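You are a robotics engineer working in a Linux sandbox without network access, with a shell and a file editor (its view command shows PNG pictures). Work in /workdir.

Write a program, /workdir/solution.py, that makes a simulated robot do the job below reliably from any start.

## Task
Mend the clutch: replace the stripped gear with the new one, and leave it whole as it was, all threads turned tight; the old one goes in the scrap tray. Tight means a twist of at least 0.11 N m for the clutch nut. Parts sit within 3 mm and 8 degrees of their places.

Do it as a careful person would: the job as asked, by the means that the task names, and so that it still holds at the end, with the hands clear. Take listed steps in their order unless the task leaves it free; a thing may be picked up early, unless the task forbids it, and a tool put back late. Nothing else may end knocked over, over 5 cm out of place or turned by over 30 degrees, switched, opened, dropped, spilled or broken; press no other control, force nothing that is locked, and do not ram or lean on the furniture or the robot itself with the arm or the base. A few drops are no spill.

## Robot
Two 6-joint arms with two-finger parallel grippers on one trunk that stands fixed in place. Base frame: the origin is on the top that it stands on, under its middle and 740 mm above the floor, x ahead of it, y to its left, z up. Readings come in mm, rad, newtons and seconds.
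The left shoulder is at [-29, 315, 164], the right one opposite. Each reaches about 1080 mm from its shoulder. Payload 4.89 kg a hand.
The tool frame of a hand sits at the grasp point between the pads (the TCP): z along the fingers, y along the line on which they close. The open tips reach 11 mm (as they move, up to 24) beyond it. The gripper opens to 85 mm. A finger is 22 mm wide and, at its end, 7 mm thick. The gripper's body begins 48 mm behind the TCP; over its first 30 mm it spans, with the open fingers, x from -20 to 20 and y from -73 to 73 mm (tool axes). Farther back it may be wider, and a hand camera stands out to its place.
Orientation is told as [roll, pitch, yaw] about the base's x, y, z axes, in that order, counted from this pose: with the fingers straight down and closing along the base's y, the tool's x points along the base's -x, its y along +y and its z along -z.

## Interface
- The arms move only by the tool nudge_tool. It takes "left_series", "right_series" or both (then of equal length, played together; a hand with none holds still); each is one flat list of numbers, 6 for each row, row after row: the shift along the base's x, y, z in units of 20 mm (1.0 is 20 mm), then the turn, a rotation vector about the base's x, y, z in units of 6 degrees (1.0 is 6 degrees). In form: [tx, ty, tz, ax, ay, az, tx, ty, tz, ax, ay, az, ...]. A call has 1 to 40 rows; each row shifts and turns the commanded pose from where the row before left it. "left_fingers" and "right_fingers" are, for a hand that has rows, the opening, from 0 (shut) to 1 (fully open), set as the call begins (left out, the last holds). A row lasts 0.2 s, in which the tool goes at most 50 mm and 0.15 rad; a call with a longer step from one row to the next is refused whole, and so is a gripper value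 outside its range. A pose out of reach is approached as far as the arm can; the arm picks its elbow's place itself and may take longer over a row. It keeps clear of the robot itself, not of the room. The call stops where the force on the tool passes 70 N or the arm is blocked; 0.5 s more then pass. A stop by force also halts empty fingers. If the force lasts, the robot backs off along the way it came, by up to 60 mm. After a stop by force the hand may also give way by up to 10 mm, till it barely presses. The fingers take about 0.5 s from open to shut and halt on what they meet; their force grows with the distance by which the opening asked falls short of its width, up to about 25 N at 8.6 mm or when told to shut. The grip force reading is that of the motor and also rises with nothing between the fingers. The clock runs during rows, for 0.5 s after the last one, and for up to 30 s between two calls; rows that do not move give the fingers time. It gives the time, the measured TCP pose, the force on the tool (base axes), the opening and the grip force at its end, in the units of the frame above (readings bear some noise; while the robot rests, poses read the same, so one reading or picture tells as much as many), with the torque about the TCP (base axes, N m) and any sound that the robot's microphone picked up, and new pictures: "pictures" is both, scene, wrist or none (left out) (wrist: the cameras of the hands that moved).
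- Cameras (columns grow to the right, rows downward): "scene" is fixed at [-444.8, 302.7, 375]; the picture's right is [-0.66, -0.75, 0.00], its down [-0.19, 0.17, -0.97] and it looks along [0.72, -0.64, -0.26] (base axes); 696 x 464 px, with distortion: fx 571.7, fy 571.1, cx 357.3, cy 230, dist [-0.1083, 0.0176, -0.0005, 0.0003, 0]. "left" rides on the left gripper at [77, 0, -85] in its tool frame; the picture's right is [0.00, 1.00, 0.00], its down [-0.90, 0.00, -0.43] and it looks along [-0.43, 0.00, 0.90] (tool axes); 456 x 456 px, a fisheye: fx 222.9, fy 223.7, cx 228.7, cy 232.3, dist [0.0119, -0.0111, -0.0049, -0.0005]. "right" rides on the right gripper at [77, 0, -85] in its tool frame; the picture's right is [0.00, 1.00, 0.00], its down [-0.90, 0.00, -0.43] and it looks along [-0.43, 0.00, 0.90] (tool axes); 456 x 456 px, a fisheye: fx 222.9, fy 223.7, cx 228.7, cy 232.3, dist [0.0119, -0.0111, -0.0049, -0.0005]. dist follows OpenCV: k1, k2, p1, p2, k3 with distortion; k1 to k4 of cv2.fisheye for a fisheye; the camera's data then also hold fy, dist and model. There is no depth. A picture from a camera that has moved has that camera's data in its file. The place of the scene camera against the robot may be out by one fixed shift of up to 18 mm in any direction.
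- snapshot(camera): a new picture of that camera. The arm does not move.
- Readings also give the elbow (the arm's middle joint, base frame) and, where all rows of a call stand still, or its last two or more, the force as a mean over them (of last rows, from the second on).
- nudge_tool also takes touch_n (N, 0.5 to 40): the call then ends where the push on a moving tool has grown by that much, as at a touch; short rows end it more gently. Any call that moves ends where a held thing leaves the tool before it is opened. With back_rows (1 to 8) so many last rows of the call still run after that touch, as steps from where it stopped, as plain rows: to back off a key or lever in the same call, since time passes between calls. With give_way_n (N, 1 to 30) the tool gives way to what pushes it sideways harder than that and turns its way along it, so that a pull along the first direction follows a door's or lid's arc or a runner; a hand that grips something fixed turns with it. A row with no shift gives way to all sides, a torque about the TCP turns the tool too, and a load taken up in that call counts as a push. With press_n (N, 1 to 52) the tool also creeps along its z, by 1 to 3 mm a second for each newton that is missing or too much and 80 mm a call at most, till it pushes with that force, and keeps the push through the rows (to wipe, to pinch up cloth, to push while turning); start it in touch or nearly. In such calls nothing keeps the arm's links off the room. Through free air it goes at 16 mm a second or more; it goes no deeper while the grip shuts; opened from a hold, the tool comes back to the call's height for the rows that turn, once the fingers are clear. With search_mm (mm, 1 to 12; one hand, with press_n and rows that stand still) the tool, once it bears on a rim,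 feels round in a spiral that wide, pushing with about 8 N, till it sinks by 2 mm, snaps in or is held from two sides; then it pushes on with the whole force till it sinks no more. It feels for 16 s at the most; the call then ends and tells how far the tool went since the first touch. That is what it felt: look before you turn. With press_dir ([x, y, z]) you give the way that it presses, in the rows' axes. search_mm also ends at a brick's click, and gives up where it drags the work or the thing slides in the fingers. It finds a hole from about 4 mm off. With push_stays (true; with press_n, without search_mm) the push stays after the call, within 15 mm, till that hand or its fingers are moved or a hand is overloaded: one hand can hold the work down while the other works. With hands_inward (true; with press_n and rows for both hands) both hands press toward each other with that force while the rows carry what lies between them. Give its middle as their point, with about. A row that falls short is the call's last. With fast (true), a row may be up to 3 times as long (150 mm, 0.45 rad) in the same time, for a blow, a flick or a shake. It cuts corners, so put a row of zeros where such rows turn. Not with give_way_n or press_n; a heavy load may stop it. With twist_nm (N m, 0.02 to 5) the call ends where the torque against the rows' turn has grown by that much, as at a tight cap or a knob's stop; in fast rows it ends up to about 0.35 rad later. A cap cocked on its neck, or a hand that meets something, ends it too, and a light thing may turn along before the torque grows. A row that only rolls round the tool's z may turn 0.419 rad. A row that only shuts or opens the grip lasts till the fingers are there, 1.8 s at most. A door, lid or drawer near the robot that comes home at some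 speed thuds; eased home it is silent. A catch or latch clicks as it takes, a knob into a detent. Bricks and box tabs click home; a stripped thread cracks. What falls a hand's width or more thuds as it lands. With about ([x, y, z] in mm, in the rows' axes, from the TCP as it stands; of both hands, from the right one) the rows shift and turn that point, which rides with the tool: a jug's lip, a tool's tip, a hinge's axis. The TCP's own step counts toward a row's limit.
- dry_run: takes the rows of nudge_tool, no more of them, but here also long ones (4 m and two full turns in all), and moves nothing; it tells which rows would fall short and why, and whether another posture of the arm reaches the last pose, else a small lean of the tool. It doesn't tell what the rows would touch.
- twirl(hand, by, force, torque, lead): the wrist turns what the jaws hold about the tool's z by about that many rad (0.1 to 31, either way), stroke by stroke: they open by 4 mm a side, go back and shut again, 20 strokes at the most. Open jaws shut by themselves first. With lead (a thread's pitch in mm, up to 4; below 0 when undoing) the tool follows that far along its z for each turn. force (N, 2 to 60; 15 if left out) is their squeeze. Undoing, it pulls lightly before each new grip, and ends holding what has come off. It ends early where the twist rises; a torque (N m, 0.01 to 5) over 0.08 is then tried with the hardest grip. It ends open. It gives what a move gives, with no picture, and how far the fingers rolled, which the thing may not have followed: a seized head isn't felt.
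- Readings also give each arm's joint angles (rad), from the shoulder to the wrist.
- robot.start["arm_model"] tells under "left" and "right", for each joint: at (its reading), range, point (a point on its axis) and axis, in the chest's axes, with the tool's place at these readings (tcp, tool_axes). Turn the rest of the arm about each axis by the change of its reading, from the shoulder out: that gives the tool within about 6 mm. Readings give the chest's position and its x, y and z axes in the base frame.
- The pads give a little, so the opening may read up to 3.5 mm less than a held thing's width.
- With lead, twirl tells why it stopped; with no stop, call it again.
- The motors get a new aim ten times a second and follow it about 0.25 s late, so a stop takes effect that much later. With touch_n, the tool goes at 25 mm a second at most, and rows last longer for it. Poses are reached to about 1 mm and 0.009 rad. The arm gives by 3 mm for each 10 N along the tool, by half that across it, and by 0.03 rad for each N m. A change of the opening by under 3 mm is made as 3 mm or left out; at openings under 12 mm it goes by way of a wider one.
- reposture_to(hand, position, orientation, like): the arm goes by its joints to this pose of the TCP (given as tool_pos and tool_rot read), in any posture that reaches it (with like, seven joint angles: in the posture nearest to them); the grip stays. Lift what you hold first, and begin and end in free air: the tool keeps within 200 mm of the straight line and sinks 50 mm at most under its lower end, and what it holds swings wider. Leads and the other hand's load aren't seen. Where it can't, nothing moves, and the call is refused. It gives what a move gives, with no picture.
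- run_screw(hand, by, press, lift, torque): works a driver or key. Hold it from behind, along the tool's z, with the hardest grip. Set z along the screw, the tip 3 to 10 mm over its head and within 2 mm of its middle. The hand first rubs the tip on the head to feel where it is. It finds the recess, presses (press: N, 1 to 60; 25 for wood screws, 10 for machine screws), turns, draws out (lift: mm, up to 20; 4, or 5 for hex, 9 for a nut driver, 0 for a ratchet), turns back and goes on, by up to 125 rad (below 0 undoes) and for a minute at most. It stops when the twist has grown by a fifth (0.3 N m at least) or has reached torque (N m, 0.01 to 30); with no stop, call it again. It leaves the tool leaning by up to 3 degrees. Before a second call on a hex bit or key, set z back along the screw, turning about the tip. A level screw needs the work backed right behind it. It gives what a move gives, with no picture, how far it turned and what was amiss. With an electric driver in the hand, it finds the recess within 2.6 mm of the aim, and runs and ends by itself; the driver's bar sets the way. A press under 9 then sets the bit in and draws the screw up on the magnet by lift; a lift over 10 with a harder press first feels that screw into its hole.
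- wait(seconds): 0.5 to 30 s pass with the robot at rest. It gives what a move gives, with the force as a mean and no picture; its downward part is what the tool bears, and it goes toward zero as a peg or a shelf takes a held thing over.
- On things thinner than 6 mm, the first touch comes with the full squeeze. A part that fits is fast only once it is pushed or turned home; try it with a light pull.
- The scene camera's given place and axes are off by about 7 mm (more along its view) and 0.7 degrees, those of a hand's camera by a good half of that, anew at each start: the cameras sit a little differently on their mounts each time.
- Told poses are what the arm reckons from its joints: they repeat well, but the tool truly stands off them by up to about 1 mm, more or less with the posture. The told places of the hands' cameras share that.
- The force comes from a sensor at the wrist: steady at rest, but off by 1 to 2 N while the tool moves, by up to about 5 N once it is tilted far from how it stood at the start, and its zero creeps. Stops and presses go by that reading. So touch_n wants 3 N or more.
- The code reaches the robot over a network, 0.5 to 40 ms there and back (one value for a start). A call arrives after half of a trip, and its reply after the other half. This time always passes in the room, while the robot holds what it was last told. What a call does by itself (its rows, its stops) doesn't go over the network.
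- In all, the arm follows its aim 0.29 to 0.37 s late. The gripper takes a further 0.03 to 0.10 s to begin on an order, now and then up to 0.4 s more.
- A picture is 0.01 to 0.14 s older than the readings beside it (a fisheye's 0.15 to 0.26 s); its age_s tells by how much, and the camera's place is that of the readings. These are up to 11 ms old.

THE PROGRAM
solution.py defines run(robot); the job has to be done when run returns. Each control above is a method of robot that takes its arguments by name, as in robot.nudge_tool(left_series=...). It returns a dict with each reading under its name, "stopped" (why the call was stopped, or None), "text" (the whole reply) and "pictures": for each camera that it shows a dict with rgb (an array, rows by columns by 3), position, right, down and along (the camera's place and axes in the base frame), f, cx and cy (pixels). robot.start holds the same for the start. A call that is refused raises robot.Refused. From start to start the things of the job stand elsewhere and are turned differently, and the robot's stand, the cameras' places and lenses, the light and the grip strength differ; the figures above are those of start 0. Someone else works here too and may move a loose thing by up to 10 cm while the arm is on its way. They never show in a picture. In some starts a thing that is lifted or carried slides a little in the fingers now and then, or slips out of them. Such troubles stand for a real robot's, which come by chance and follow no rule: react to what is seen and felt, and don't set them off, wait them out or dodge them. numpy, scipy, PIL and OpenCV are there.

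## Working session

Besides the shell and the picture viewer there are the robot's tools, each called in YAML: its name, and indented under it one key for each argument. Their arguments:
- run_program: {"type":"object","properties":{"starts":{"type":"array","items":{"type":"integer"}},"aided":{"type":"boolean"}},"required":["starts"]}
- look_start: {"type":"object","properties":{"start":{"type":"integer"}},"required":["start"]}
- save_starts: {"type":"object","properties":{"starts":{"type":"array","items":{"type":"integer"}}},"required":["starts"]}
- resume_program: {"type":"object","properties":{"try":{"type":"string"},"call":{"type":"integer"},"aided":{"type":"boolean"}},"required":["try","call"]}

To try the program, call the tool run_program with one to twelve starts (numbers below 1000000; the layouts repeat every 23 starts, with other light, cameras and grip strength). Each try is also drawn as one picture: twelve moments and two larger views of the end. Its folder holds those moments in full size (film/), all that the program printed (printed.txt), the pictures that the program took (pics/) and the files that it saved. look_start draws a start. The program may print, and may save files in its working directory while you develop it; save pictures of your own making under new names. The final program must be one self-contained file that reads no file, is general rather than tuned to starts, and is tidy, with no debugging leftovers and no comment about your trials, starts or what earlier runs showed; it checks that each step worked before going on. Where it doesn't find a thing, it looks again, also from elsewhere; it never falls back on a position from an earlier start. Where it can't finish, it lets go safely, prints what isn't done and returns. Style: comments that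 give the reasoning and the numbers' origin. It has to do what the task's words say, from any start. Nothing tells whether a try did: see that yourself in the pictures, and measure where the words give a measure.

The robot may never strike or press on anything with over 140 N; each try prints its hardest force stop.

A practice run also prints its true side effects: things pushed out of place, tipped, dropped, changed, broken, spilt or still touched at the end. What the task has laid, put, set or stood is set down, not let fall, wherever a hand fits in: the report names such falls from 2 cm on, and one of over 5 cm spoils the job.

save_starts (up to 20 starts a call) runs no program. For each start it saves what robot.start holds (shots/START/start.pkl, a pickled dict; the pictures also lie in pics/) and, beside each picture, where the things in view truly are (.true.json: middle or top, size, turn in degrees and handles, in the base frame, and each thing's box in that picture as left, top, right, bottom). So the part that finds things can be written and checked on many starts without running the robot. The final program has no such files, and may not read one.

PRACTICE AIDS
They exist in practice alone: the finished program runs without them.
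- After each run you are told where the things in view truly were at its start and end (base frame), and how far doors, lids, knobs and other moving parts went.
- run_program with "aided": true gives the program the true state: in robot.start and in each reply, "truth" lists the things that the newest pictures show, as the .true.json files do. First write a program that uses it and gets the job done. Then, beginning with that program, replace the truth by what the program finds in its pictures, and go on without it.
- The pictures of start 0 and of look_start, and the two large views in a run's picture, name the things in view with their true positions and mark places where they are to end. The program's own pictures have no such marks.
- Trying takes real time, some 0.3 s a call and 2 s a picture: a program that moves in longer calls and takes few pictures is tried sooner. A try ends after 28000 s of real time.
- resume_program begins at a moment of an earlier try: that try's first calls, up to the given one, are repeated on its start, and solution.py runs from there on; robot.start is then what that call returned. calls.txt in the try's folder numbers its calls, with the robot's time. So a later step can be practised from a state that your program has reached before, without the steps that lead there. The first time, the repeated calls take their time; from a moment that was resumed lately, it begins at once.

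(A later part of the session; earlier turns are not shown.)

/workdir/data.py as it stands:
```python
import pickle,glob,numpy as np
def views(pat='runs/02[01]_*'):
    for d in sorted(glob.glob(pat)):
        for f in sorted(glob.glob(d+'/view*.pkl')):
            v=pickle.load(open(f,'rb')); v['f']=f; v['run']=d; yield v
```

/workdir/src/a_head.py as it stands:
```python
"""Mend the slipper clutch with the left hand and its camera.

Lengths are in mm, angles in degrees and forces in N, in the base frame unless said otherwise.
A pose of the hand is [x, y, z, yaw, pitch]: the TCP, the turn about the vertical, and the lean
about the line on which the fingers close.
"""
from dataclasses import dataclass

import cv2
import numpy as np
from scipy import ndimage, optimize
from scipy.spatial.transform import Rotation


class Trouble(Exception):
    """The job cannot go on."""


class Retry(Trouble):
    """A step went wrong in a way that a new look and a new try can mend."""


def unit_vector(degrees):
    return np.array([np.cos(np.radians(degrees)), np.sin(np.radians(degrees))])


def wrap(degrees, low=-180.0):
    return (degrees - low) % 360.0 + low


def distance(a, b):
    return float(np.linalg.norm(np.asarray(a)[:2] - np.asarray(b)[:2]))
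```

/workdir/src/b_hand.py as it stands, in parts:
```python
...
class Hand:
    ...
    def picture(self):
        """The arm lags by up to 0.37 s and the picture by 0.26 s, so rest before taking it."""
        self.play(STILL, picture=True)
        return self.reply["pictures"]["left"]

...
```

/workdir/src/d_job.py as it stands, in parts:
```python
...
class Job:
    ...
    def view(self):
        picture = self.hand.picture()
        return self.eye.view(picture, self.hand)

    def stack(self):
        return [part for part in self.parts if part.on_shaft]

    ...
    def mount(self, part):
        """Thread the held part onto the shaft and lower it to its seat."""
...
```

View /workdir/v/s1.png

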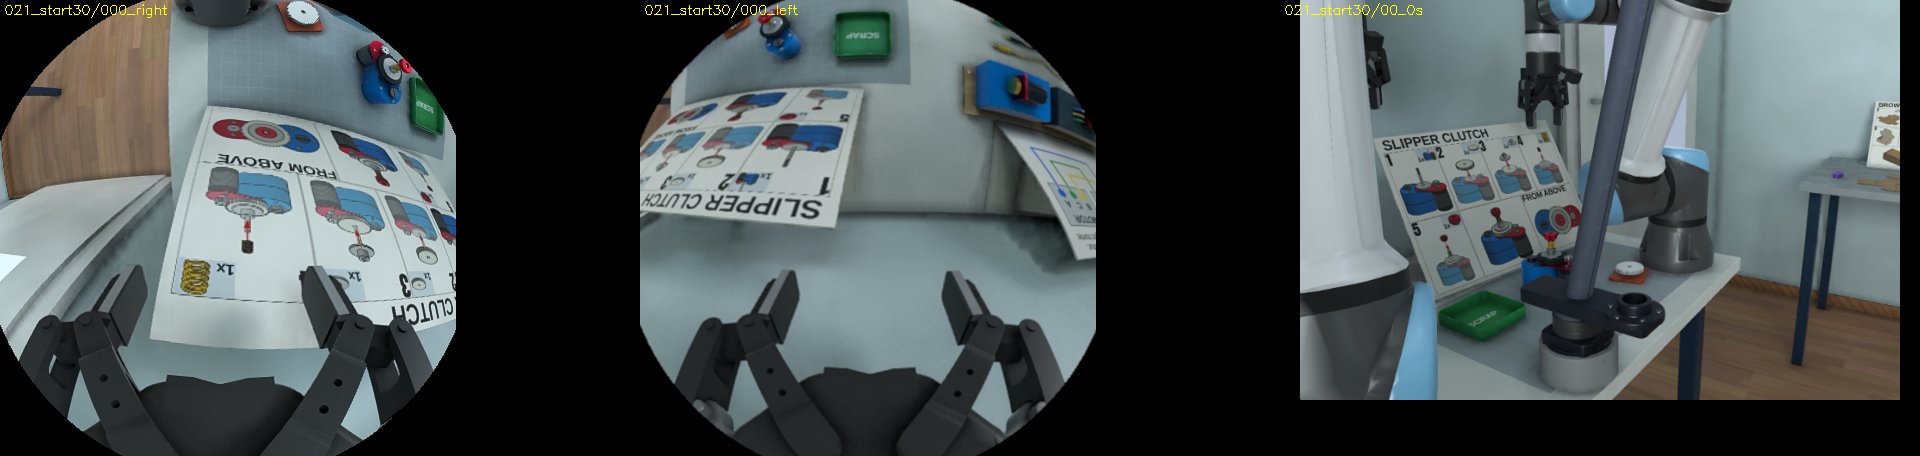

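```bash
cd /workdir && python - <<'E'
from data import *
import cv2,collections
def proj(p,P):
    R=np.array([p['right'],p['down'],p['along']]);q=(np.array(P,float).reshape(-1,3)-p['position'])@R.T
    K=np.array([[p['f'],0,p['cx']],[0,p['fy'],p['cy']],[0,0,1]])
    return cv2.fisheye.projectPoints(q.reshape(-1,1,3),np.zeros(3),np.zeros(3),K,p['dist'])[0].reshape(-1,2)
G=np.stack(np.meshgrid(np.arange(0,300,10.),np.arange(-380,0,10.),[0.]),-1).reshape(-1,3)
S=collections.defaultdict(list)
for v in views():
    p=v['pic'];rgb=cv2.GaussianBlur(p['rgb'].astype(np.float32),(0,0),.7)
    u=proj(p,G);ok=(np.hypot(u[:,0]-228,u[:,1]-232)<225)&(u[:,1]<260)
    u=u[ok].astype(int); mat=np.median(rgb[u[:,1],u[:,0]],0)
    S['mat'].append(mat)
    bal=rgb/mat; hsv=cv2.cvtColor(bal.astype(np.float32),cv2.COLOR_RGB2HSV)
    T=v['truth']
    def add(n,c,r,sat=0.4):
        a=np.linspace(0,6.28,30);P=np.c_[c[0]+r*np.cos(a),c[1]+r*np.sin(a),a*0+c[2]]
        u=proj(p,P)
        if (np.hypot(u[:,0]-228,u[:,1]-232)>215).any() or (u[:,1].max()>255 and not n.startswith('held')): return
        x=hsv[u[:,1].round().astype(int),u[:,0].round().astype(int)]
        x=x[x[:,1]>=sat]
        if len(x)>3: x[:,0]=(x[:,0]+60)%360-60; S[n].append(np.median(x,0))
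    for n,r,dz in(('clutch nut',7,6),('clutch spring',4.5,3),('new gear',14,3),('stripped gear',14,3),('gear stand',29,-3),('scrap tray',38,-6)):
        if n in T:
            c=np.array(T[n]['centre'])+[0,0,dz]
            held=v['held'] and c[2]>110 and np.linalg.norm(c[:2]-v['p'][:2])<8
            if 'gear' in n and n!='gear stand' and 50<c[2]<70: continue
            if n=='clutch spring' and 70<c[2]<100: continue
            add(('held ' if held else '')+n,c,r,0 if n in('new gear','stripped gear') else .3)
    if 'drive unit' in T and v['who']=='look_at_unit':
        t=T['drive unit'];d=np.array([np.cos(np.radians(t['yaw'])),np.sin(np.radians(t['yaw']))])
        add('blue',[*(t['centre'][:2]-35*d),50],15);add('redplate',[*(t['centre'][:2]+38*d),52],12)
    if v['who']=='survey': add('wood',[-250,-200,0],20,0);add('table',[150,90,0],10,0)
for k,x in S.items(): print(k,len(x),*[np.percentile(np.array(x)[:,i],[0,5,50,95,100]).round(2).tolist() for i in range(3)])
E
```

```text
mat 213 [79.25, 89.95, 112.56, 137.75, 155.75] [91.08, 102.43, 130.95, 157.64, 173.47] [85.69, 102.44, 130.83, 161.63, 178.25]
clutch nut 185 [-10.86, -10.47, -9.64, -7.49, -6.15] [0.64, 0.75, 0.88, 0.93, 0.94] [0.78, 0.88, 1.09, 1.58, 2.19]
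new gear 81 [6.82, 10.42, 20.64, 28.5, 36.78] [0.07, 0.07, 0.1, 0.13, 0.15] [1.59, 1.61, 1.71, 1.84, 1.91]
gear stand 105 [9.96, 12.36, 14.11, 15.8, 16.83] [0.5, 0.62, 0.7, 0.76, 0.77] [0.82, 0.87, 1.03, 1.61, 1.72]
scrap tray 96 [134.32, 135.41, 137.03, 139.03, 139.81] [0.57, 0.6, 0.64, 0.67, 0.68] [0.55, 0.57, 0.69, 0.77, 0.85]
table 25 [20.78, 21.89, 26.61, 40.92, 47.6] [0.05, 0.06, 0.09, 0.11, 0.11] [1.34, 1.36, 1.42, 1.49, 1.51]
blue 153 [204.34, 204.82, 205.79, 206.91, 207.76] [0.81, 0.89, 0.98, 0.99, 1.0] [0.78, 0.85, 1.0, 1.16, 1.23]
redplate 153 [-10.59, -10.36, -9.31, -7.69, -5.74] [0.65, 0.74, 0.88, 0.92, 0.93] [0.79, 0.98, 1.16, 1.51, 1.83]
clutch spring 52 [38.5, 40.36, 42.07, 46.01, 48.05] [0.35, 0.43, 0.65, 0.78, 0.82] [0.46, 0.64, 0.98, 1.13, 1.27]
held stripped gear 8 [199.38, 199.4, 200.13, 202.17, 202.91] [0.24, 0.25, 0.28, 0.29, 0.29] [0.28, 0.28, 0.3, 0.33, 0.33]
held new gear 9 [17.79, 19.72, 31.34, 40.33, 40.66] [0.06, 0.06, 0.09, 0.12, 0.12] [1.21, 1.26, 1.47, 1.61, 1.63]
stripped gear 47 [187.26, 194.85, 198.24, 205.36, 208.24] [0.19, 0.21, 0.25, 0.29, 0.31] [0.3, 0.33, 0.35, 0.44, 0.48]
held clutch spring 8 [38.7, 39.66, 42.93, 47.83, 48.61] [0.61, 0.62, 0.75, 0.83, 0.86] [0.27, 0.27, 0.46, 0.61, 0.65]
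held clutch nut 8 [-11.36, -11.15, -9.93, -9.4, -9.34] [0.85, 0.85, 0.9, 0.94, 0.94] [0.85, 0.89, 1.14, 1.87, 1.89]
```

```bash
cd /workdir && cat > src/c_eye.py <<'E'
# ---------------------------------------------------------------------------------------------
# The things, as measured in pictures and by touch
# ---------------------------------------------------------------------------------------------

SHAFT_TOP = 101.0
NUT_FREE = 97.5          # underside of the nut when it rests on the start of the thread
TRAY_FLOOR, TRAY_RIM = 4.0, 22.0
STAND_PLATE, STAND_SEAT = 6.0, 13.0
# The unit as upright cylinders: distance from the shaft toward the motor, radius and top.
UNIT_POSTS = [(-30, 27, 56), (-10, 24, 56), (32, 22, 68), (0, 26, 70), (0, 12, 112)]


@dataclass
class Edge:
    """A line across which a colour layer falls, in its thing's frame.

    It stands for an upright wall from low to top. Seen from above, a wall that faces the camera
    ends at its foot, and any other at its top.
    """
    layer: str
    points: np.ndarray
    normals: np.ndarray
    low: float
    top: float


def arc(layer, radius, low, top, centre=0.0, span=(0, 360), hole=False):
    count = max(int(np.radians(span[1] - span[0]) * radius / 2), 16)
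    outward = unit_vector(span[0] + (np.arange(count) + 0.5) / count * (span[1] - span[0])).T
    return Edge(layer, radius * outward + (centre, 0.0), -outward if hole else outward, low, top)


def side(layer, bearing, offset, span, low, top):
    along = np.arange(span[0], span[1] + 0.1, 2.0)[:, None] * unit_vector(bearing + 90)
    normals = np.tile(unit_vector(bearing), (len(along), 1))
    return Edge(layer, offset * normals + along, normals, low, top)


# The unit is found by what is fixed to it: the blue housing, its screw and the red motor plate.
UNIT_EDGES = [arc("blue", 26.0, 0, 50, centre=-30.0, span=(80, 280)),
              arc("blue", 8.0, 50, 51, centre=-38.0, hole=True),
              arc("red", 19.0, 50, 54, centre=32.0, span=(-90, 90)),
              side("red", 90, 19.0, (-32, -18), 50, 54), side("red", -90, 19.0, (18, 32), 50, 54)]
TRAY_EDGES = [side("green", bearing, 50.0, (-40, 40), 0, TRAY_RIM) for bearing in (0, 90, 180, 270)]


@dataclass(eq=False)
class Part:
    name: str
    width: float     # where it is gripped
    radius: float
    height: float
    tips: float      # height of the gripping fingertips over its underside
    seat: float      # height of its underside when it is in place
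    edges: list
    on_shaft: bool = True
    xy: np.ndarray = None
    z: float = 0.0

    @property
    def is_gear(self):
        return self.name.endswith("gear")


def make_parts():
    return (Part("clutch nut", 21.5, 11, 13, 2.5, 92, [arc("red", 11, 5, 13)]),
            Part("clutch spring", 11, 5.5, 14, 2.5, 78, [arc("yellow", 5.5, 0, 14)]),
            Part("pressure plate", 16, 18, 13, 5.5, 65, [arc("grey", 3.5, 13, 13, hole=True)]),
            Part("stripped gear", 49, 24.5, 7, 0.5, 58, [arc("dark", 23.5, 0, 7)]),
            Part("new gear", 49, 24.5, 7, 0.0, 58, [arc("white", 23.5, 0, 7)], on_shaft=False, z=STAND_SEAT))


# ---------------------------------------------------------------------------------------------
# Seeing
# ---------------------------------------------------------------------------------------------

TABLE_AREA = (-60.0, 340.0, -490.0, 120.0)
MAT_GRID = np.stack(np.meshgrid(np.arange(0, 331, 10.0), np.arange(-400, 1, 10.0)), -1).reshape(-1, 2)
# Hues once the mat is made neutral; they vary by about 5 degrees with the light.
HUES = {"red": (-10, 14), "yellow": (44, 13), "green": (137, 25), "blue": (206, 20)}


def at_height(xy, z):
    return np.concatenate([xy, np.broadcast_to(z, xy.shape[:-1])[..., None]], -1)


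def turned(xy, yaw):
    return xy @ np.array([unit_vector(yaw), unit_vector(yaw + 90)])


class View:
    """A picture of the hand's camera, split into colour layers."""

    def __init__(self, picture, mount):
        self.picture = picture
        self.remount(mount)
        rgb = cv2.GaussianBlur(picture["rgb"].astype(np.float32), (0, 0), 0.7)
        pixels = self.project(at_height(MAT_GRID, 0.0))
        seen = pixels[self.inside(pixels) & (pixels[:, 1] < 260)].astype(int)   # the fingers begin at row 260
        rgb /= np.median(rgb[seen[:, 1], seen[:, 0]] if len(seen) > 30 else rgb[100:260, 100:360].reshape(-1, 3), 0)
        most, least = rgb.max(axis=2), rgb.min(axis=2)
        hue = cv2.cvtColor(rgb, cv2.COLOR_RGB2HSV)[..., 0]
        self.layers = {name: (most - least) * np.clip((width - np.abs(wrap(hue - middle))) / 4, 0, 1)
                       for name, (middle, width) in HUES.items()}
        self.layers.update(white=least, grey=least, dark=1 - most, colour=most - least)

    def remount(self, mount):
        """Correct the camera's given place by a shift and a turn, both in its own axes."""
        axes = np.array([self.picture[name] for name in ("right", "down", "along")], float)
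        self.place = self.picture["position"] + mount[:3] @ axes
        self.axes = Rotation.from_rotvec(mount[3:], degrees=True).as_matrix() @ axes

    def project(self, points):
        lens = self.picture
        local = (points - self.place) @ self.axes.T
        aside = np.hypot(local[..., 0], local[..., 1]) + 1e-9
        angle = np.minimum(np.arctan2(aside, local[..., 2]), 1.3)
        scale = angle * np.polyval([*lens["dist"][::-1], 1.0], angle ** 2) / aside
        return local[..., :2] * scale[..., None] * (lens["f"], lens["fy"]) + (lens["cx"], lens["cy"])

    def inside(self, pixels):
        size = self.picture["rgb"].shape[0]
        offset = pixels - size / 2
        return (np.abs(offset).max(axis=-1) < size / 2 - 2) & (np.linalg.norm(offset, axis=-1) < 0.54 * size)

    def sample(self, layer, points):
        pixels = self.project(points)
        return ndimage.map_coordinates(self.layers[layer], [pixels[..., 1], pixels[..., 0]], order=1)

    def hidden(self, points, cylinders):
        """Which points lie behind upright cylinders, each given as (x, y, radius, low, top)."""
        hidden = ~self.inside(self.project(points))
        for x, y, radius, low, top in cylinders:
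            for z in (low, top):
                share = (z - points[:, 2:]) / (self.place[2] - points[:, 2:])
                passing = points + share * (self.place - points)
                hidden |= (share[:, 0] > 0) & (np.linalg.norm(passing[:, :2] - (x, y), axis=1) < radius + 1.5)
        return hidden

    def trace(self, edges, place, z, reach, cylinders=()):
        """Find each point of the edges in the picture, up to reach to either side of its place.

        Gives rows of: point and normal in the thing's frame, height, the ray to what was found in
        the camera's axes, how far the layer falls there, and the number of the edge.
        """
        steps = np.arange(-reach - 2, reach + 2.1, 0.25)
        rows = []
        for number, edge in enumerate(edges):
            points, normals = turned(edge.points, place[2]) + place[:2], turned(edge.normals, place[2])
            facing = np.sum((self.place[:2] - points) * normals, axis=1) > 0
            heights = z + np.where(facing, edge.low, edge.top)
            profiles = self.sample(edge.layer, at_height(points[:, None] + steps[:, None] * normals[:, None],
                                                         heights[:, None]))
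            slopes = -ndimage.gaussian_filter1d(profiles, 2.5, order=1, axis=1)
            every, best = np.arange(len(points)), slopes[:, 8:-8].argmax(axis=1) + 8
            before, peak, after = (slopes[every, best + k] for k in (-1, 0, 1))
            shift = steps[best] + 0.125 * np.clip((after - before) / np.maximum(2 * peak - before - after, 1e-6), -1, 1)
            rays = (at_height(points + shift[:, None] * normals, heights) - self.place) @ self.axes.T
            fall = profiles[every, best - 8] - profiles[every, best + 8]
            rows.append(np.c_[edge.points, edge.normals, heights, rays, fall, every * 0 + number]
                        [~self.hidden(at_height(points, heights), cylinders)])
        return np.vstack(rows)

    def misses(self, traced, place):
        """How far outside its edge each traced point lies if the thing is at the given place."""
        rays = traced[:, 5:8] @ self.axes
        met = self.place[:2] + rays[:, :2] * ((traced[:, 4] - self.place[2]) / rays[:, 2])[:, None]
        return np.sum((turned(met - place[:2], -place[2]) - traced[:, :2]) * traced[:, 2:4], axis=1)
E
cat > vis.py <<'E'
src=open('/workdir/src/a_head.py').read()+open('/workdir/src/b_hand.py').read()+open('/workdir/src/c_eye.py').read()
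exec(src)
from data import *
def true_unit(v):
    t=v['truth'].get('drive unit')
    return None if t is None else np.array([*(np.array(t['centre'][:2]) + 2 * unit_vector(t['yaw'])), t['yaw']])
def stack_of(v,parts):
    u=true_unit(v); out=[]
    for p in parts:
        t=v['truth'].get(p.name)
        if t and distance(t['centre'],u)<4 and 55<t['centre'][2]<110: out.append(p)
    return out
def draw(view,rows,place,sc=4,half=80,c=None):
    rays=rows[:,5:8]@view.axes
    px=view.project(view.place+rays); mp=view.project(at_height(turned(rows[:,:2],place[2])+place[:2],rows[:,4]))
    c=(mp.max(0)+mp.min(0))/2 if c is None else c
    c=np.round(c)
    im=cv2.getRectSubPix(view.picture['rgb'],(2*half+1,2*half+1),tuple(c))[:,:,::-1]
    im=cv2.resize(im,None,fx=sc,fy=sc,interpolation=cv2.INTER_CUBIC)
    for q,col in((mp,(255,255,255)),(px[rows[:,8]>0.15],(0,255,255))):
        for a in q: cv2.circle(im,tuple(np.round(((a-c+half+.5)*sc-.5)*16).astype(int)),16,col,-1,cv2.LINE_AA,4)
    return im
E
cat > geo.py <<'E'
from vis import *
import collections
parts=make_parts()
runs=collections.defaultdict(list)
for v in views():
    if v['who']=='look_at_unit': runs[v['run']].append(v)
def cyl(u,st): return [(u[0],u[1],p.radius,p.seat,p.seat+p.height+(6 if p.name=='clutch nut' else 0)) for p in st]+[(u[0],u[1],18,54,58),(u[0],u[1],3,58,101)]
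def edges(g): return [arc("blue", g[0], 0, g[1], centre=g[2], span=(80, 280)),
              arc("blue", g[3], g[4]-1, g[4], centre=g[5], hole=True),
              arc("red", g[6], g[7]-3, g[7], centre=g[8], span=(-90, 90)),
              side("red", 90, g[6], (-32, -18), g[7]-3, g[7]), side("red", -90, g[6], (18, 32), g[7]-3, g[7]),
              arc('red',g[9],97,105), arc('dark',g[10],58,65), arc('red',g[11],105,105,hole=True)]
g=np.array([26,50,-30,8,51,-38,19,54,32,11,23.5,3.2])
ims=[]
for r,vs in runs.items():
    v=vs[1]; view=View(v['pic'],np.zeros(6)); u=true_unit(v)
    for reach in (6,3,2):
        rows=view.trace(edges(g),u,0,reach,cyl(u,stack_of(v,parts))); k=rows[:,8]>0.15
        u=optimize.least_squares(lambda p:view.misses(rows[k],p),u,loss='cauchy',f_scale=.5).x
    print(r,(u-true_unit(v)).round(1),[np.median(view.misses(rows[k&(rows[:,9]==i)],u)).round(1) for i in range(8)])
    ims.append(draw(view,rows,u,3))
cv2.imwrite('v/s1.png',np.vstack([np.hstack(ims[i:i+3]) for i in (0,3,6)]))
E
python geo.py 2>&1 | grep -v -i warn | sed 's/np.float64//g'
```

```text
  return _methods._mean(a, axis=axis, dtype=dtype,
  ret = ret.dtype.type(ret / rcount)
runs/020_start1 [-0.8 -2.2 -0.1] [(-0.5), (-0.3), (-1.1), (0.0), (0.1), (-0.2), (0.6), (nan)]
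runs/021_start28 [-1.2  4.5  1. ] [(0.2), (-0.4), (2.1), (-0.0), (2.0), (-1.9), (0.7), (nan)]
runs/021_start29 [-2.3 -1.5 -0.2] [(-0.4), (-0.5), (-0.0), (0.2), (0.3), (-0.7), (1.4), (nan)]
runs/021_start30 [ 2.5 -1.  -0.9] [(-0.8), (-0.5), (-0.4), (0.0), (0.1), (0.1), (0.8), (nan)]
runs/021_start33 [ 1.   7.2 -0.7] [(0.1), (-0.4), (2.0), (1.7), (0.1), (-1.9), (2.0), (nan)]
runs/021_start39 [-2.8  2.9 -0.5] [(-0.2), (-0.4), (-0.0), (0.3), (0.3), (-0.8), (1.1), (nan)]
runs/021_start40 [-1.3 -0.6  1.1] [(0.3), (-0.5), (2.1), (-0.2), (2.1), (-1.6), (2.1), (nan)]
runs/021_start45 [-4.5  2.8 -1.1] [(0.2), (-0.7), (1.8), (1.6), (-0.2), (-1.5), (2.1), (nan)]
runs/021_start46 [-0.6 -3.1 -1.1] [(-0.5), (-0.2), (-1.3), (0.0), (0.2), (-0.1), (0.6), (nan)]
```

View /workdir/v/s1.png

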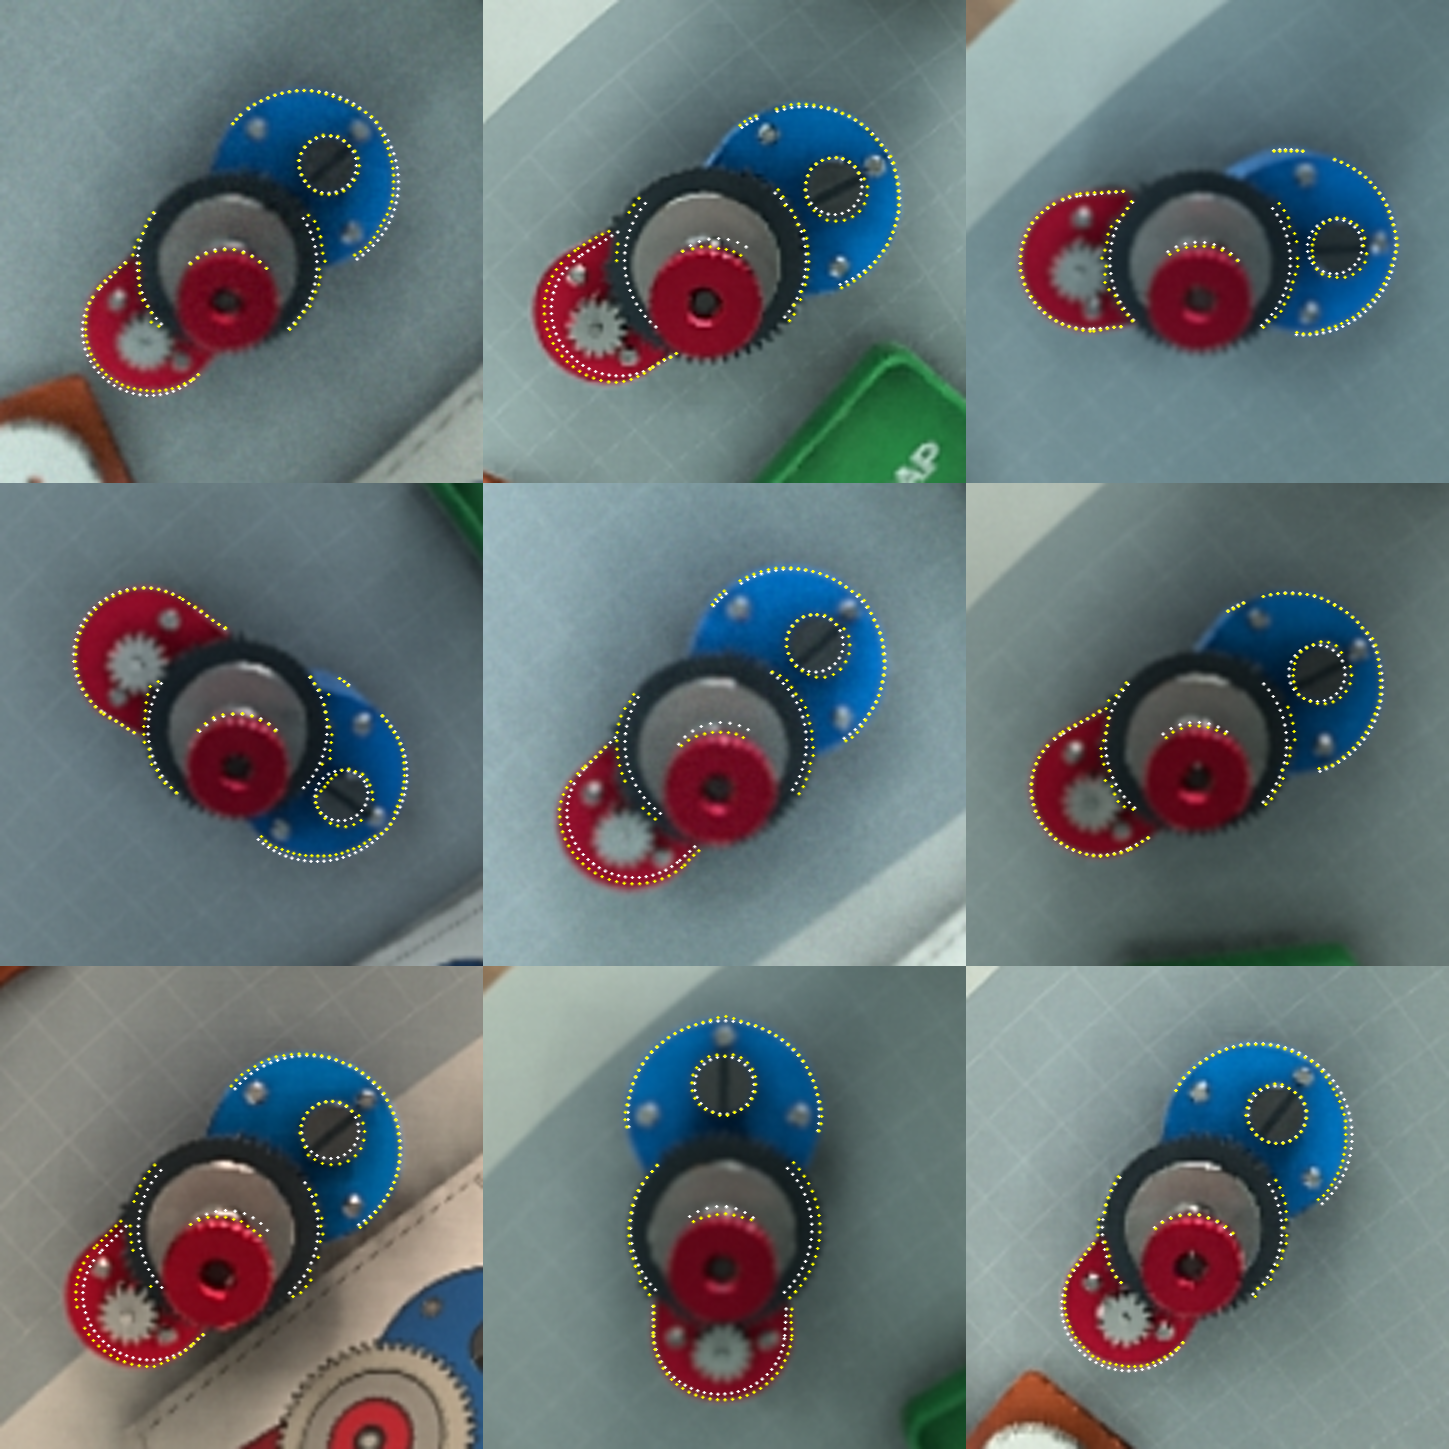

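```bash
cd /workdir && cat > geo.py <<'E'
from vis import *
import collections,scipy.sparse as sp
parts=make_parts()
runs=collections.defaultdict(list)
for v in views():
    if v['who']=='look_at_unit' and v['t']<45: runs[v['run']].append(v)
def edges(g): return [arc("blue", g[0], 0, g[1], centre=g[2], span=(80, 280)),
              arc("blue", g[3], g[4]-1, g[4], centre=g[5], hole=True),
              arc("red", g[6], g[7]-3, g[7], centre=g[8], span=(-90, 90)),
              side("red", 90, g[6], (-32, -18), g[7]-3, g[7]), side("red", -90, g[6], (18, 32), g[7]-3, g[7]),
              arc('red',g[9],g[12],105), arc('dark',g[10],58,65), arc('red',g[11],105,105,hole=True)]
g=np.array([26,50,-30,8,51,-38,19,54,32,11,23.5,3.2,97.])
R=list(runs); M={r:np.zeros(6) for r in R}; U={r:true_unit(runs[r][0]) for r in R}
V={r:[View(v['pic'],M[r]) for v in runs[r]] for r in R}
def model(rows,g,facing):
    rows=rows.copy(); n=rows[:,9].astype(int); N=rows[:,2:4]
    rad=np.array([g[0],-g[3],g[6],g[6],g[6],g[9],g[10],-g[11]])[n]; cen=np.array([g[2],g[5],g[8],0,0,0,0,0])[n]
    top=np.array([g[1],g[4],g[7],g[7],g[7],105,65,105])[n]; low=np.array([0,g[4]-1,g[7]-3,g[7]-3,g[7]-3,g[12],58,105])[n]
    rows[:,:2]=N*rad[:,None]+np.c_[cen,0*cen]; rows[:,4]=np.where(facing,low,top); return rows
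for it,reach in enumerate((7,4,2,1.5)):
    obs=[]
    for r in R:
        for view in V[r]:
            view.remount(M[r]); u=U[r]; E=edges(g)
            a=view.trace(E,u,0,reach,[(u[0],u[1],24.5,65,65),(u[0],u[1],11,97,105)])
            b=view.trace(E,u,0,reach,[]); c=view.trace(E,u,0,reach,[(u[0],u[1],11,97,105)])
            rows=np.vstack([a[a[:,9]<5],b[(b[:,9]==5)|(b[:,9]==7)],c[c[:,9]==6]]); rows=rows[rows[:,8]>0.2]
            P=turned(rows[:,:2],u[2])+u[:2]
            facing=np.sum((view.place[:2]-P)*turned(rows[:,2:4],u[2]),1)>0
            obs.append((R.index(r),view,rows,facing))
    def res(x):
        g=x[:13]; out=[]
        for i,view,rows,f in obs:
            p=x[13+9*i:22+9*i]; view.remount(p[:6]); out.append(view.misses(model(rows,g,f),p[6:]))
        for i in range(len(R)): out.append(x[13+9*i:19+9*i]/[5,5,8,.5,.5,.5]*.5)
        return np.concatenate(out)
    x=np.concatenate([g]+[np.r_[M[r],U[r]] for r in R])
    S=sp.lil_matrix((len(res(x)),len(x)));k=0
    for i,view,rows,f in obs: S[k:k+len(rows),:13]=1;S[k:k+len(rows),13+9*i:22+9*i]=1;k+=len(rows)
    for i in range(len(R)): S[k:k+6,13+9*i:19+9*i]=1;k+=6
    s=optimize.least_squares(res,x,loss='soft_l1',f_scale=.4,jac_sparsity=S,x_scale='jac',max_nfev=25); x=s.x; g=x[:13]
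    for i,r in enumerate(R): M[r]=x[13+9*i:19+9*i];U[r]=x[19+9*i:22+9*i]
    print(it,np.median(abs(s.fun)).round(3),g.round(2).tolist())
for r in R: print(r,M[r].round(2),(U[r]-true_unit(runs[r][0])).round(2))
res(x)
for n in range(8):
    e=np.concatenate([view.misses(model(rows,g,f),U[R[i]])[rows[:,9]==n] for i,view,rows,f in obs]); print(n,len(e),np.median(e).round(2),np.median(abs(e)).round(2))
pickle.dump(M,open('mounts.pkl','wb'))
E
time python geo.py
```

```text
0 0.298 [24.99, 50.78, -29.3, 7.66, 59.14, -37.06, 19.12, 53.83, 31.1, 10.35, 24.04, 2.54, 103.14]
1 0.243 [25.43, 50.99, -29.38, 8.03, 59.45, -37.34, 19.36, 53.94, 31.49, 10.68, 24.39, 2.85, 103.25]
2 0.241 [25.44, 51.03, -29.39, 8.03, 59.43, -37.35, 19.36, 53.98, 31.53, 10.69, 24.41, 2.86, 103.23]
3 0.241 [25.45, 51.04, -29.39, 8.03, 59.43, -37.36, 19.37, 54.0, 31.54, 10.69, 24.42, 2.86, 103.24]
runs/020_start1 [ 1.29  1.01 -1.72  0.02 -0.17 -0.07] [ 0.31 -0.29  0.58]
runs/021_start28 [-0.14 -0.07 10.97 -0.02  0.04 -0.17] [0.   0.45 0.05]
runs/021_start29 [ 1.63  0.    0.87  0.06 -0.25 -0.04] [-0.58  0.74  0.59]
runs/021_start30 [ 0.08 -0.04 -2.01 -0.5   0.41  0.25] [-0.25 -0.22  0.24]
runs/021_start33 [-6.08  0.43  9.21 -0.23 -0.22 -0.09] [-0.49 -0.05  0.16]
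runs/021_start39 [-0.47  3.08  2.64 -0.03  0.14 -0.39] [-0.51  0.56 -0.34]
runs/021_start40 [ 1.64 -1.   10.14 -0.09 -0.5  -0.15] [ 0.85 -0.7  -0.15]
runs/021_start45 [-0.17  2.72  7.33 -0.15  0.16 -0.08] [-0.88 -0.24 -0.19]
runs/021_start46 [ 0.68  0.8  -2.56 -0.29 -0.52 -0.4 ] [-0.34  0.41 -0.51]
0 2758 -0.02 0.2
1 1504 0.0 0.18
2 1890 0.02 0.14
3 427 -0.19 0.29
4 406 0.0 0.26
5 2064 -0.0 0.21
6 3878 0.02 0.48
7 1008 -0.01 0.23
real	0m7.585s
user	0m10.933s
sys	0m0.392s
```

```bash
cd /workdir && cat > src/c_eye.py <<'E'
# ---------------------------------------------------------------------------------------------
# The things, as measured in pictures and by touch
# ---------------------------------------------------------------------------------------------

SHAFT_TOP = 101.0
NUT_FREE = 97.5          # underside of the nut when it rests on the start of the thread
TRAY_FLOOR, TRAY_RIM = 4.0, 22.0
STAND_PLATE, STAND_SEAT = 6.0, 13.0
# The unit as upright cylinders: distance from the shaft toward the motor, radius and top.
UNIT_POSTS = [(-30, 27, 60), (-10, 24, 56), (32, 22, 68), (0, 26, 70), (0, 12, 112)]


@dataclass
class Edge:
    """An upright wall from low to top, in its thing's frame, at which a colour layer changes.

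    Seen from above, a wall that faces the camera ends at its foot, and any other at its top.
    Along the normal the layer falls (sign 1), rises (-1) or does either (0).
    """
    layer: str
    points: np.ndarray
    normals: np.ndarray
    low: float
    top: float
    sign: int = 1


def arc(layer, radius, low, top, sign=1, centre=0.0, span=(0, 360)):
    count = max(int(np.radians(span[1] - span[0]) * radius / 2), 16)
    normals = unit_vector(span[0] + (np.arange(count) + 0.5) / count * (span[1] - span[0])).T
    return Edge(layer, radius * normals + (centre, 0.0), normals, low, top, sign)


def side(layer, bearing, offset, span, low, top):
    along = np.arange(span[0], span[1] + 0.1, 2.0)[:, None] * unit_vector(bearing + 90)
    normals = np.tile(unit_vector(bearing), (len(along), 1))
    return Edge(layer, offset * normals + along, normals, low, top)


# The unit is found by what is fixed to it: the blue housing, its dark stub and the red motor plate.
UNIT_EDGES = [arc("blue", 25.5, 0, 51, centre=-29.4, span=(80, 280)),
              arc("blue", 8.0, 51, 60, sign=-1, centre=-37.4),
              arc("red", 19.4, 51, 54, centre=31.5, span=(-90, 90)),
              side("red", 90, 19.4, (-32, -18), 51, 54), side("red", -90, 19.4, (18, 32), 51, 54)]
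TRAY_EDGES = [side("green", bearing, 50.0, (-40, 40), 0, TRAY_RIM) for bearing in (0, 90, 180, 270)]


@dataclass(eq=False)
class Part:
    name: str
    width: float     # where it is gripped
    radius: float
    height: float
    tips: float      # height of the gripping fingertips over its underside
    seat: float      # height of its underside when it is in place
    edges: list
    on_shaft: bool = True
    xy: np.ndarray = None
    z: float = 0.0

    @property
    def is_gear(self):
        return self.name.endswith("gear")


def make_parts():
    # The plate is as grey as the mat, so its dark bore is the best mark that it has.
    plate_edges = [arc("least", 3.3, 13, 13, sign=-1), arc("least", 17.6, 3, 3, sign=0)]
    return (Part("clutch nut", 21.5, 11, 13, 2.5, 92, [arc("red", 10.7, 5, 13)]),
            Part("clutch spring", 11, 5.5, 14, 2.5, 78, [arc("yellow", 5.3, 0, 14)]),
            Part("pressure plate", 16, 18, 13, 5.5, 65, plate_edges),
            Part("stripped gear", 49, 24.5, 7, 0.5, 58, [arc("dark", 23.6, 0, 7)]),
            Part("new gear", 49, 24.5, 7, 0.0, 58, [arc("least", 23.3, 3, 7)], on_shaft=False, z=STAND_SEAT))


# ---------------------------------------------------------------------------------------------
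# Seeing
# ---------------------------------------------------------------------------------------------

TABLE_AREA = (-60.0, 340.0, -490.0, 120.0)   # from the table's rear edge to the leaflet
MAT_GRID = np.stack(np.meshgrid(np.arange(0, 331, 10.0), np.arange(-400, 1, 10.0)), -1).reshape(-1, 2)
# Hue and its allowance once the mat is made neutral; the light shifts it by about 5 degrees.
HUES = {"red": (-10, 14), "yellow": (44, 13), "green": (137, 25), "blue": (206, 20)}
MOUNT_SPREAD = np.array([4.0, 4.0, 8.0, 0.4, 0.4, 0.4])   # the stated errors of a hand's camera


def at_height(xy, z):
    return np.concatenate([xy, np.broadcast_to(z, xy.shape[:-1])[..., None]], -1)


def turned(xy, yaw):
    return xy @ np.array([unit_vector(yaw), unit_vector(yaw + 90)])


@dataclass
class Trace:
    """Where the visible points of a thing's edges were found in a picture."""
    points: np.ndarray     # in the thing's frame, as are the normals
    normals: np.ndarray
    heights: np.ndarray
    rays: np.ndarray       # in the camera's axes, so that they hold when its mount is corrected
    clear: np.ndarray      # whether the layer changes there as it should
    numbers: np.ndarray    # of the edges


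class View:
    """A picture of the hand's camera, split into colour layers."""

    def __init__(self, picture, mount):
        self.picture = picture
        self.remount(mount)
        rgb = cv2.GaussianBlur(picture["rgb"].astype(np.float32), (0, 0), 0.7)
        # The mat serves as a grey card. The fingers fill the picture from row 260 on.
        pixels = self.project(at_height(MAT_GRID, 0.0))
        seen = pixels[self.inside(pixels) & (pixels[:, 1] < 260)].astype(int)
        card = rgb[seen[:, 1], seen[:, 0]] if len(seen) > 30 else rgb[100:260, 100:360].reshape(-1, 3)
        rgb /= np.maximum(np.median(card, axis=0), 10.0)
        most, least = rgb.max(axis=2), rgb.min(axis=2)
        colour = (most - least) / (most + 0.15)   # the addend keeps noise in the dark from counting
        hue = cv2.cvtColor(rgb, cv2.COLOR_RGB2HSV)[..., 0]
        self.layers = {name: colour * np.clip((width - np.abs(wrap(hue - middle))) / 4, 0, 1)
                       for name, (middle, width) in HUES.items()}
        self.layers.update(least=least, dark=1 - most, colour=colour)

    def remount(self, mount):
        """Correct the camera's given place by a shift and a turn, both in its own axes."""
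        axes = np.array([self.picture[name] for name in ("right", "down", "along")], float)
        self.place = self.picture["position"] + mount[:3] @ axes
        self.axes = Rotation.from_rotvec(mount[3:], degrees=True).as_matrix() @ axes

    def project(self, points):
        lens = self.picture
        local = (points - self.place) @ self.axes.T
        aside = np.hypot(local[..., 0], local[..., 1]) + 1e-9
        angle = np.minimum(np.arctan2(aside, local[..., 2]), 1.3)
        scale = angle * np.polyval([*lens["dist"][::-1], 1.0], angle ** 2) / aside
        return local[..., :2] * scale[..., None] * (lens["f"], lens["fy"]) + (lens["cx"], lens["cy"])

    def inside(self, pixels):
        """The lens lights a circle of about 1.1 widths across, cut off at the picture's sides."""
        size = self.picture["rgb"].shape[0]
        offset = pixels - size / 2
        return (np.abs(offset).max(axis=-1) < size / 2 - 2) & (np.linalg.norm(offset, axis=-1) < 0.52 * size)

    def sample(self, layer, points):
        pixels = self.project(points)
        return ndimage.map_coordinates(self.layers[layer], [pixels[..., 1], pixels[..., 0]], order=1)

    def pixel_size(self, xy, z):
        return np.linalg.norm(self.place - [*xy[:2], z]) / self.picture["f"]

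    def hidden(self, points, discs):
        """Which points lie behind level discs, each given as (x, y, radius, z)."""
        hidden = ~self.inside(self.project(points))
        for x, y, radius, z in discs:
            share = (z - points[:, 2:]) / (self.place[2] - points[:, 2:])
            passing = points + share * (self.place - points)
            hidden |= (share[:, 0] > 0) & (np.linalg.norm(passing[:, :2] - (x, y), axis=1) < radius + 1.5)
        return hidden

    def candidates(self, edges, z, area, yaws, count):
        """The places (x, y, yaw) at which the edges match the picture best, to about 1.5 mm."""
        step = 1.5
        half = int(max(np.linalg.norm(edge.points, axis=1).max() for edge in edges) / step) + 4
        xs, ys = (np.arange(low - half * step, high + half * step, step) for low, high in (area[:2], area[2:]))
        grid = np.stack(np.meshgrid(xs, ys, indexing="ij"), -1)
        edges = [edge for edge in edges if edge.sign]
        plans = [self.sample(edge.layer, at_height(grid, z + edge.top)) for edge in edges]
        scores = np.zeros((len(yaws), *grid.shape[:2]), np.float32)
        for score, yaw in zip(scores, yaws):
            for edge, plan in zip(edges, plans):
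                kernel = np.zeros((2 * half + 1,) * 2, np.float32)
                for k in (-2, -1, 1, 2):
                    cells = np.rint(turned(edge.points / step + k * edge.normals, yaw)).astype(int) + half
                    np.add.at(kernel, tuple(cells.T), -np.sign(k) * edge.sign)
                score += cv2.filter2D(plan, -1, kernel)
        scores, grid = scores[:, half:-half, half:-half], grid[half:-half, half:-half]
        best = scores.max(axis=0)
        peaks = np.argwhere((best == ndimage.maximum_filter(best, 9)) & (best > 0))
        peaks = sorted(peaks, key=lambda peak: -best[tuple(peak)])[:count]
        return [np.array([*grid[i, j], yaws[scores[:, i, j].argmax()]]) for i, j in peaks]

    def trace(self, edges, place, z, reach, discs=()):
        """Find each point of the edges where its layer is steepest, up to reach to either side."""
        steps = np.arange(-reach - 2, reach + 2.1, 0.25)   # with 2 mm, or 8 steps, to spare at each end
        columns = []
        for number, edge in enumerate(edges):
            points, normals = turned(edge.points, place[2]) + place[:2], turned(edge.normals, place[2])
            facing = np.sum((self.place[:2] - points) * normals, axis=1) > 0
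            heights = z + np.where(facing, edge.low, edge.top)
            probes = at_height(points[:, None] + steps[:, None] * normals[:, None], heights[:, None])
            profiles = self.sample(edge.layer, probes)
            slopes = -ndimage.gaussian_filter1d(profiles, 2.5, order=1, axis=1)
            slopes = slopes * edge.sign if edge.sign else np.abs(slopes)
            every, best = np.arange(len(points)), slopes[:, 8:-8].argmax(axis=1) + 8
            before, peak, after = (slopes[every, best + k] for k in (-1, 0, 1))
            shifts = steps[best] + 0.125 * np.clip((after - before) / (2 * peak - before - after + 1e-9), -1, 1)
            rays = (at_height(points + shifts[:, None] * normals, heights) - self.place) @ self.axes.T
            fall = profiles[every, best - 8] - profiles[every, best + 8]
            clear = (fall * edge.sign > 0.08) | (edge.sign == 0)
            visible = ~self.hidden(at_height(points, heights), discs)
            columns.append([a[visible] for a in (edge.points, edge.normals, heights, rays, clear, every * 0 + number)])
        return Trace(*map(np.concatenate, zip(*columns)))

    def misses(self, trace, place):
        """How far outside its edge each traced point lies if the thing is at the given place."""
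        rays = trace.rays @ self.axes
        met = self.place[:2] + rays[:, :2] * ((trace.heights - self.place[2]) / rays[:, 2])[:, None]
        return np.sum((turned(met - place[:2], -place[2]) - trace.points) * trace.normals, axis=1)

    def fit(self, edges, place, z, discs=lambda place: ()):
        """Draw a place to the edges in the picture."""
        for reach in (5.0, 3.0, 2.0):
            trace = self.trace(edges, place, z, reach, discs(place))
            if trace.clear.sum() < 8:
                break
            start = place   # the last term holds the yaw of a round thing
            place = optimize.least_squares(
                lambda p: np.append(self.misses(trace, p)[trace.clear], 0.01 * (p[2] - start[2])),
                start, loss="cauchy", f_scale=0.7).x
        return place

    def match(self, edges, place, z, slack, discs=()):
        """The share of the edges' points that are found within slack (in pixels) of where they belong."""
        within = slack * self.pixel_size(place, z + edges[0].top)
        trace = self.trace(edges, place, z, 3 * within, discs)
        if len(trace.points) < 0.5 * sum(len(edge.points) for edge in edges):
            return 0.0
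        good = trace.clear & (np.abs(self.misses(trace, place)) < within)
        shares = [good[trace.numbers == n].mean() for n in set(trace.numbers) if np.sum(trace.numbers == n) > 10]
        return float(min(good.mean(), min(shares, default=0.0) + 0.25))
E
cat > vis.py <<'E'
src=open('/workdir/src/a_head.py').read()+open('/workdir/src/b_hand.py').read()+open('/workdir/src/c_eye.py').read()
exec(src)
from data import *
import collections
def true_unit(v):
    t=v['truth'].get('drive unit')
    return None if t is None else np.array([*(np.array(t['centre'][:2]) + 2 * unit_vector(t['yaw'])), t['yaw']])
def stack_of(v,parts):
    u=true_unit(v); out=[]
    for p in parts:
        t=v['truth'].get(p.name)
        if u is not None and t and distance(t['centre'],u)<4 and 55<t['centre'][2]<110: out.append(p)
    return out
def draw(view,tr,place,sc=4,half=80,c=None,text=''):
    px=view.project(view.place+tr.rays@view.axes); mp=view.project(at_height(turned(tr.points,place[2])+place[:2],tr.heights))
    c=(mp.max(0)+mp.min(0))/2 if c is None else c
    c=np.round(c)
    im=cv2.getRectSubPix(view.picture['rgb'],(2*half+1,2*half+1),tuple(c))[:,:,::-1]
    im=cv2.resize(im,None,fx=sc,fy=sc,interpolation=cv2.INTER_CUBIC)
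    for q,col in((mp,(255,0,255)),(px[tr.clear],(0,255,255))):
        for a in q: cv2.circle(im,tuple(np.round(((a-c+half+.5)*sc-.5)*16).astype(int)),16,col,-1,cv2.LINE_AA,4)
    cv2.putText(im,text,(3,12),0,.4,(0,255,255),1)
    return im
def sheet(ims,cols,out='v/s1.png'):
    ims=list(ims)
    while len(ims)%cols: ims.append(ims[0]*0)
    cv2.imwrite(out,np.vstack([np.hstack(ims[i:i+cols]) for i in range(0,len(ims),cols)]))
E
cat > geo.py <<'E'
from vis import *
import scipy.sparse as sp,dataclasses
parts=make_parts()
runs=collections.defaultdict(list)
for v in views():
    if v['who']=='look_at_unit' and v['t']<45: runs[v['run']].append(v)
def edges(g): return [arc("blue", g[0], 0, g[1], centre=g[2], span=(80, 280)),
              arc("blue", g[3], g[1], g[4], centre=g[5], sign=-1),
              arc("red", g[6], g[7]-3, g[7], centre=g[8], span=(-90, 90)),
              side("red", 90, g[6], (-32, -18), g[7]-3, g[7]), side("red", -90, g[6], (18, 32), g[7]-3, g[7]),
              arc('red',g[9],g[12],105), arc('dark',g[10],58,65), arc('red',g[11],105,105,sign=-1)]
g=np.array([25.5,51,-29.4,8,60,-37.4,19.4,54,31.5,10.7,24,3.,99.])
R=list(runs); M=pickle.load(open('mounts.pkl','rb')); U={r:true_unit(runs[r][0]) for r in R}
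V={r:[View(v['pic'],M[r]) for v in runs[r]] for r in R}
def sel(t,k): return Trace(*[a[k] for a in dataclasses.astuple(t)])
def cat(*ts): return Trace(*map(np.concatenate,zip(*[dataclasses.astuple(t) for t in ts])))
def model(t,g,facing):
    n=t.numbers; N=t.normals
    rad=np.array([g[0],g[3],g[6],g[6],g[6],g[9],g[10],g[11]])[n]; cen=np.array([g[2],g[5],g[8],0,0,0,0,0])[n]
    top=np.array([g[1],g[4],g[7],g[7],g[7],105,65,105])[n]; low=np.array([0,g[1],g[7]-3,g[7]-3,g[7]-3,g[12],58,105])[n]
    return Trace(N*rad[:,None]+np.c_[cen,0*cen],N,np.where(facing,low,top),t.rays,t.clear,n)
for it,reach in enumerate((3,2,1.5)):
    obs=[]
    for r in R:
        for view in V[r]:
            view.remount(M[r]); u=U[r]; E=edges(g); nut=[(u[0],u[1],11,97),(u[0],u[1],11,105)]
            a=view.trace(E,u,0,reach,[(u[0],u[1],24.5,65),(u[0],u[1],24.5,58)]+nut)
            b=view.trace(E,u,0,reach,[]); c=view.trace(E,u,0,reach,nut)
            t=cat(sel(a,a.numbers<5),sel(b,(b.numbers==5)),sel(c,(c.numbers==6)&(abs(c.normals[:,1])>.85))); t=sel(t,t.clear)
            P=turned(t.points,u[2])+u[:2]
            facing=np.sum((view.place[:2]-P)*turned(t.normals,u[2]),1)>0
            obs.append((R.index(r),view,t,facing))
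    def res(x):
        g=x[:13]; out=[]
        for i,view,rows,f in obs:
            p=x[13+9*i:22+9*i]; view.remount(p[:6]); out.append(view.misses(model(rows,g,f),p[6:]))
        for i in range(len(R)): out.append(x[13+9*i:19+9*i]/MOUNT_SPREAD*.5)
        return np.concatenate(out)
    x=np.concatenate([g]+[np.r_[M[r],U[r]] for r in R])
    S=sp.lil_matrix((len(res(x)),len(x)));k=0
    for i,view,t,f in obs: S[k:k+len(f),:13]=1;S[k:k+len(f),13+9*i:22+9*i]=1;k+=len(f)
    for i in range(len(R)): S[k:k+6,13+9*i:19+9*i]=1;k+=6
    s=optimize.least_squares(res,x,loss='soft_l1',f_scale=.4,jac_sparsity=S,x_scale='jac',max_nfev=25); x=s.x; g=x[:13]
    for i,r in enumerate(R): M[r]=x[13+9*i:19+9*i];U[r]=x[19+9*i:22+9*i]
    print(it,np.median(abs(s.fun)).round(3),g.round(2).tolist())
for r in R: print(r,M[r].round(2),(U[r]-true_unit(runs[r][0])).round(2))
res(x)
for n in range(7):
    e=np.concatenate([view.misses(model(t,g,f),U[R[i]])[t.numbers==n] for i,view,t,f in obs]); print(n,len(e),np.median(e).round(2),np.median(abs(e)).round(2))
pickle.dump(M,open('mounts.pkl','wb'))
E
time python geo.py
```

```text
0 0.262 [25.6, 51.05, -29.49, 6.96, 59.87, -37.57, 19.56, 53.37, 31.81, 11.05, 24.17, 3.0, 102.6]
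1 0.257 [25.64, 51.04, -29.51, 6.99, 59.36, -37.65, 19.57, 53.4, 31.86, 11.08, 24.19, 3.0, 102.67]
2 0.257 [25.65, 51.12, -29.51, 7.0, 59.41, -37.65, 19.58, 53.49, 31.88, 11.09, 24.21, 3.0, 102.8]
runs/020_start1 [ 1.28  0.81 -2.6   0.13 -0.18 -0.05] [ 0.37 -0.27  0.63]
runs/021_start28 [-0.29 -0.18  9.87  0.07 -0.02 -0.09] [-0.    0.55  0.08]
runs/021_start29 [ 1.51 -0.1  -0.    0.14 -0.26 -0.07] [-0.54  0.78  0.51]
runs/021_start30 [-0.03 -0.05 -2.46 -0.47  0.38  0.29] [-0.31 -0.19  0.31]
runs/021_start33 [-6.32  0.24  8.07 -0.09 -0.26 -0.13] [-0.44  0.03  0.21]
runs/021_start39 [-0.67  2.98  1.55  0.06  0.01 -0.13] [-0.48  0.64  0.05]
runs/021_start40 [ 1.66 -1.31  9.09  0.05 -0.49 -0.19] [ 0.9  -0.7  -0.19]
runs/021_start45 [-0.24  2.56  6.16 -0.04  0.13 -0.07] [-0.82 -0.23 -0.17]
runs/021_start46 [ 0.47  0.77 -3.56 -0.22 -0.64 -0.17] [-0.29  0.47 -0.25]
0 2771 -0.0 0.19
1 1301 0.03 0.46
2 1890 0.04 0.15
3 438 -0.25 0.38
4 405 -0.03 0.3
5 2137 -0.02 0.33
6 1454 -0.07 0.39
real	0m5.390s
user	0m6.942s
sys	0m0.436s
```

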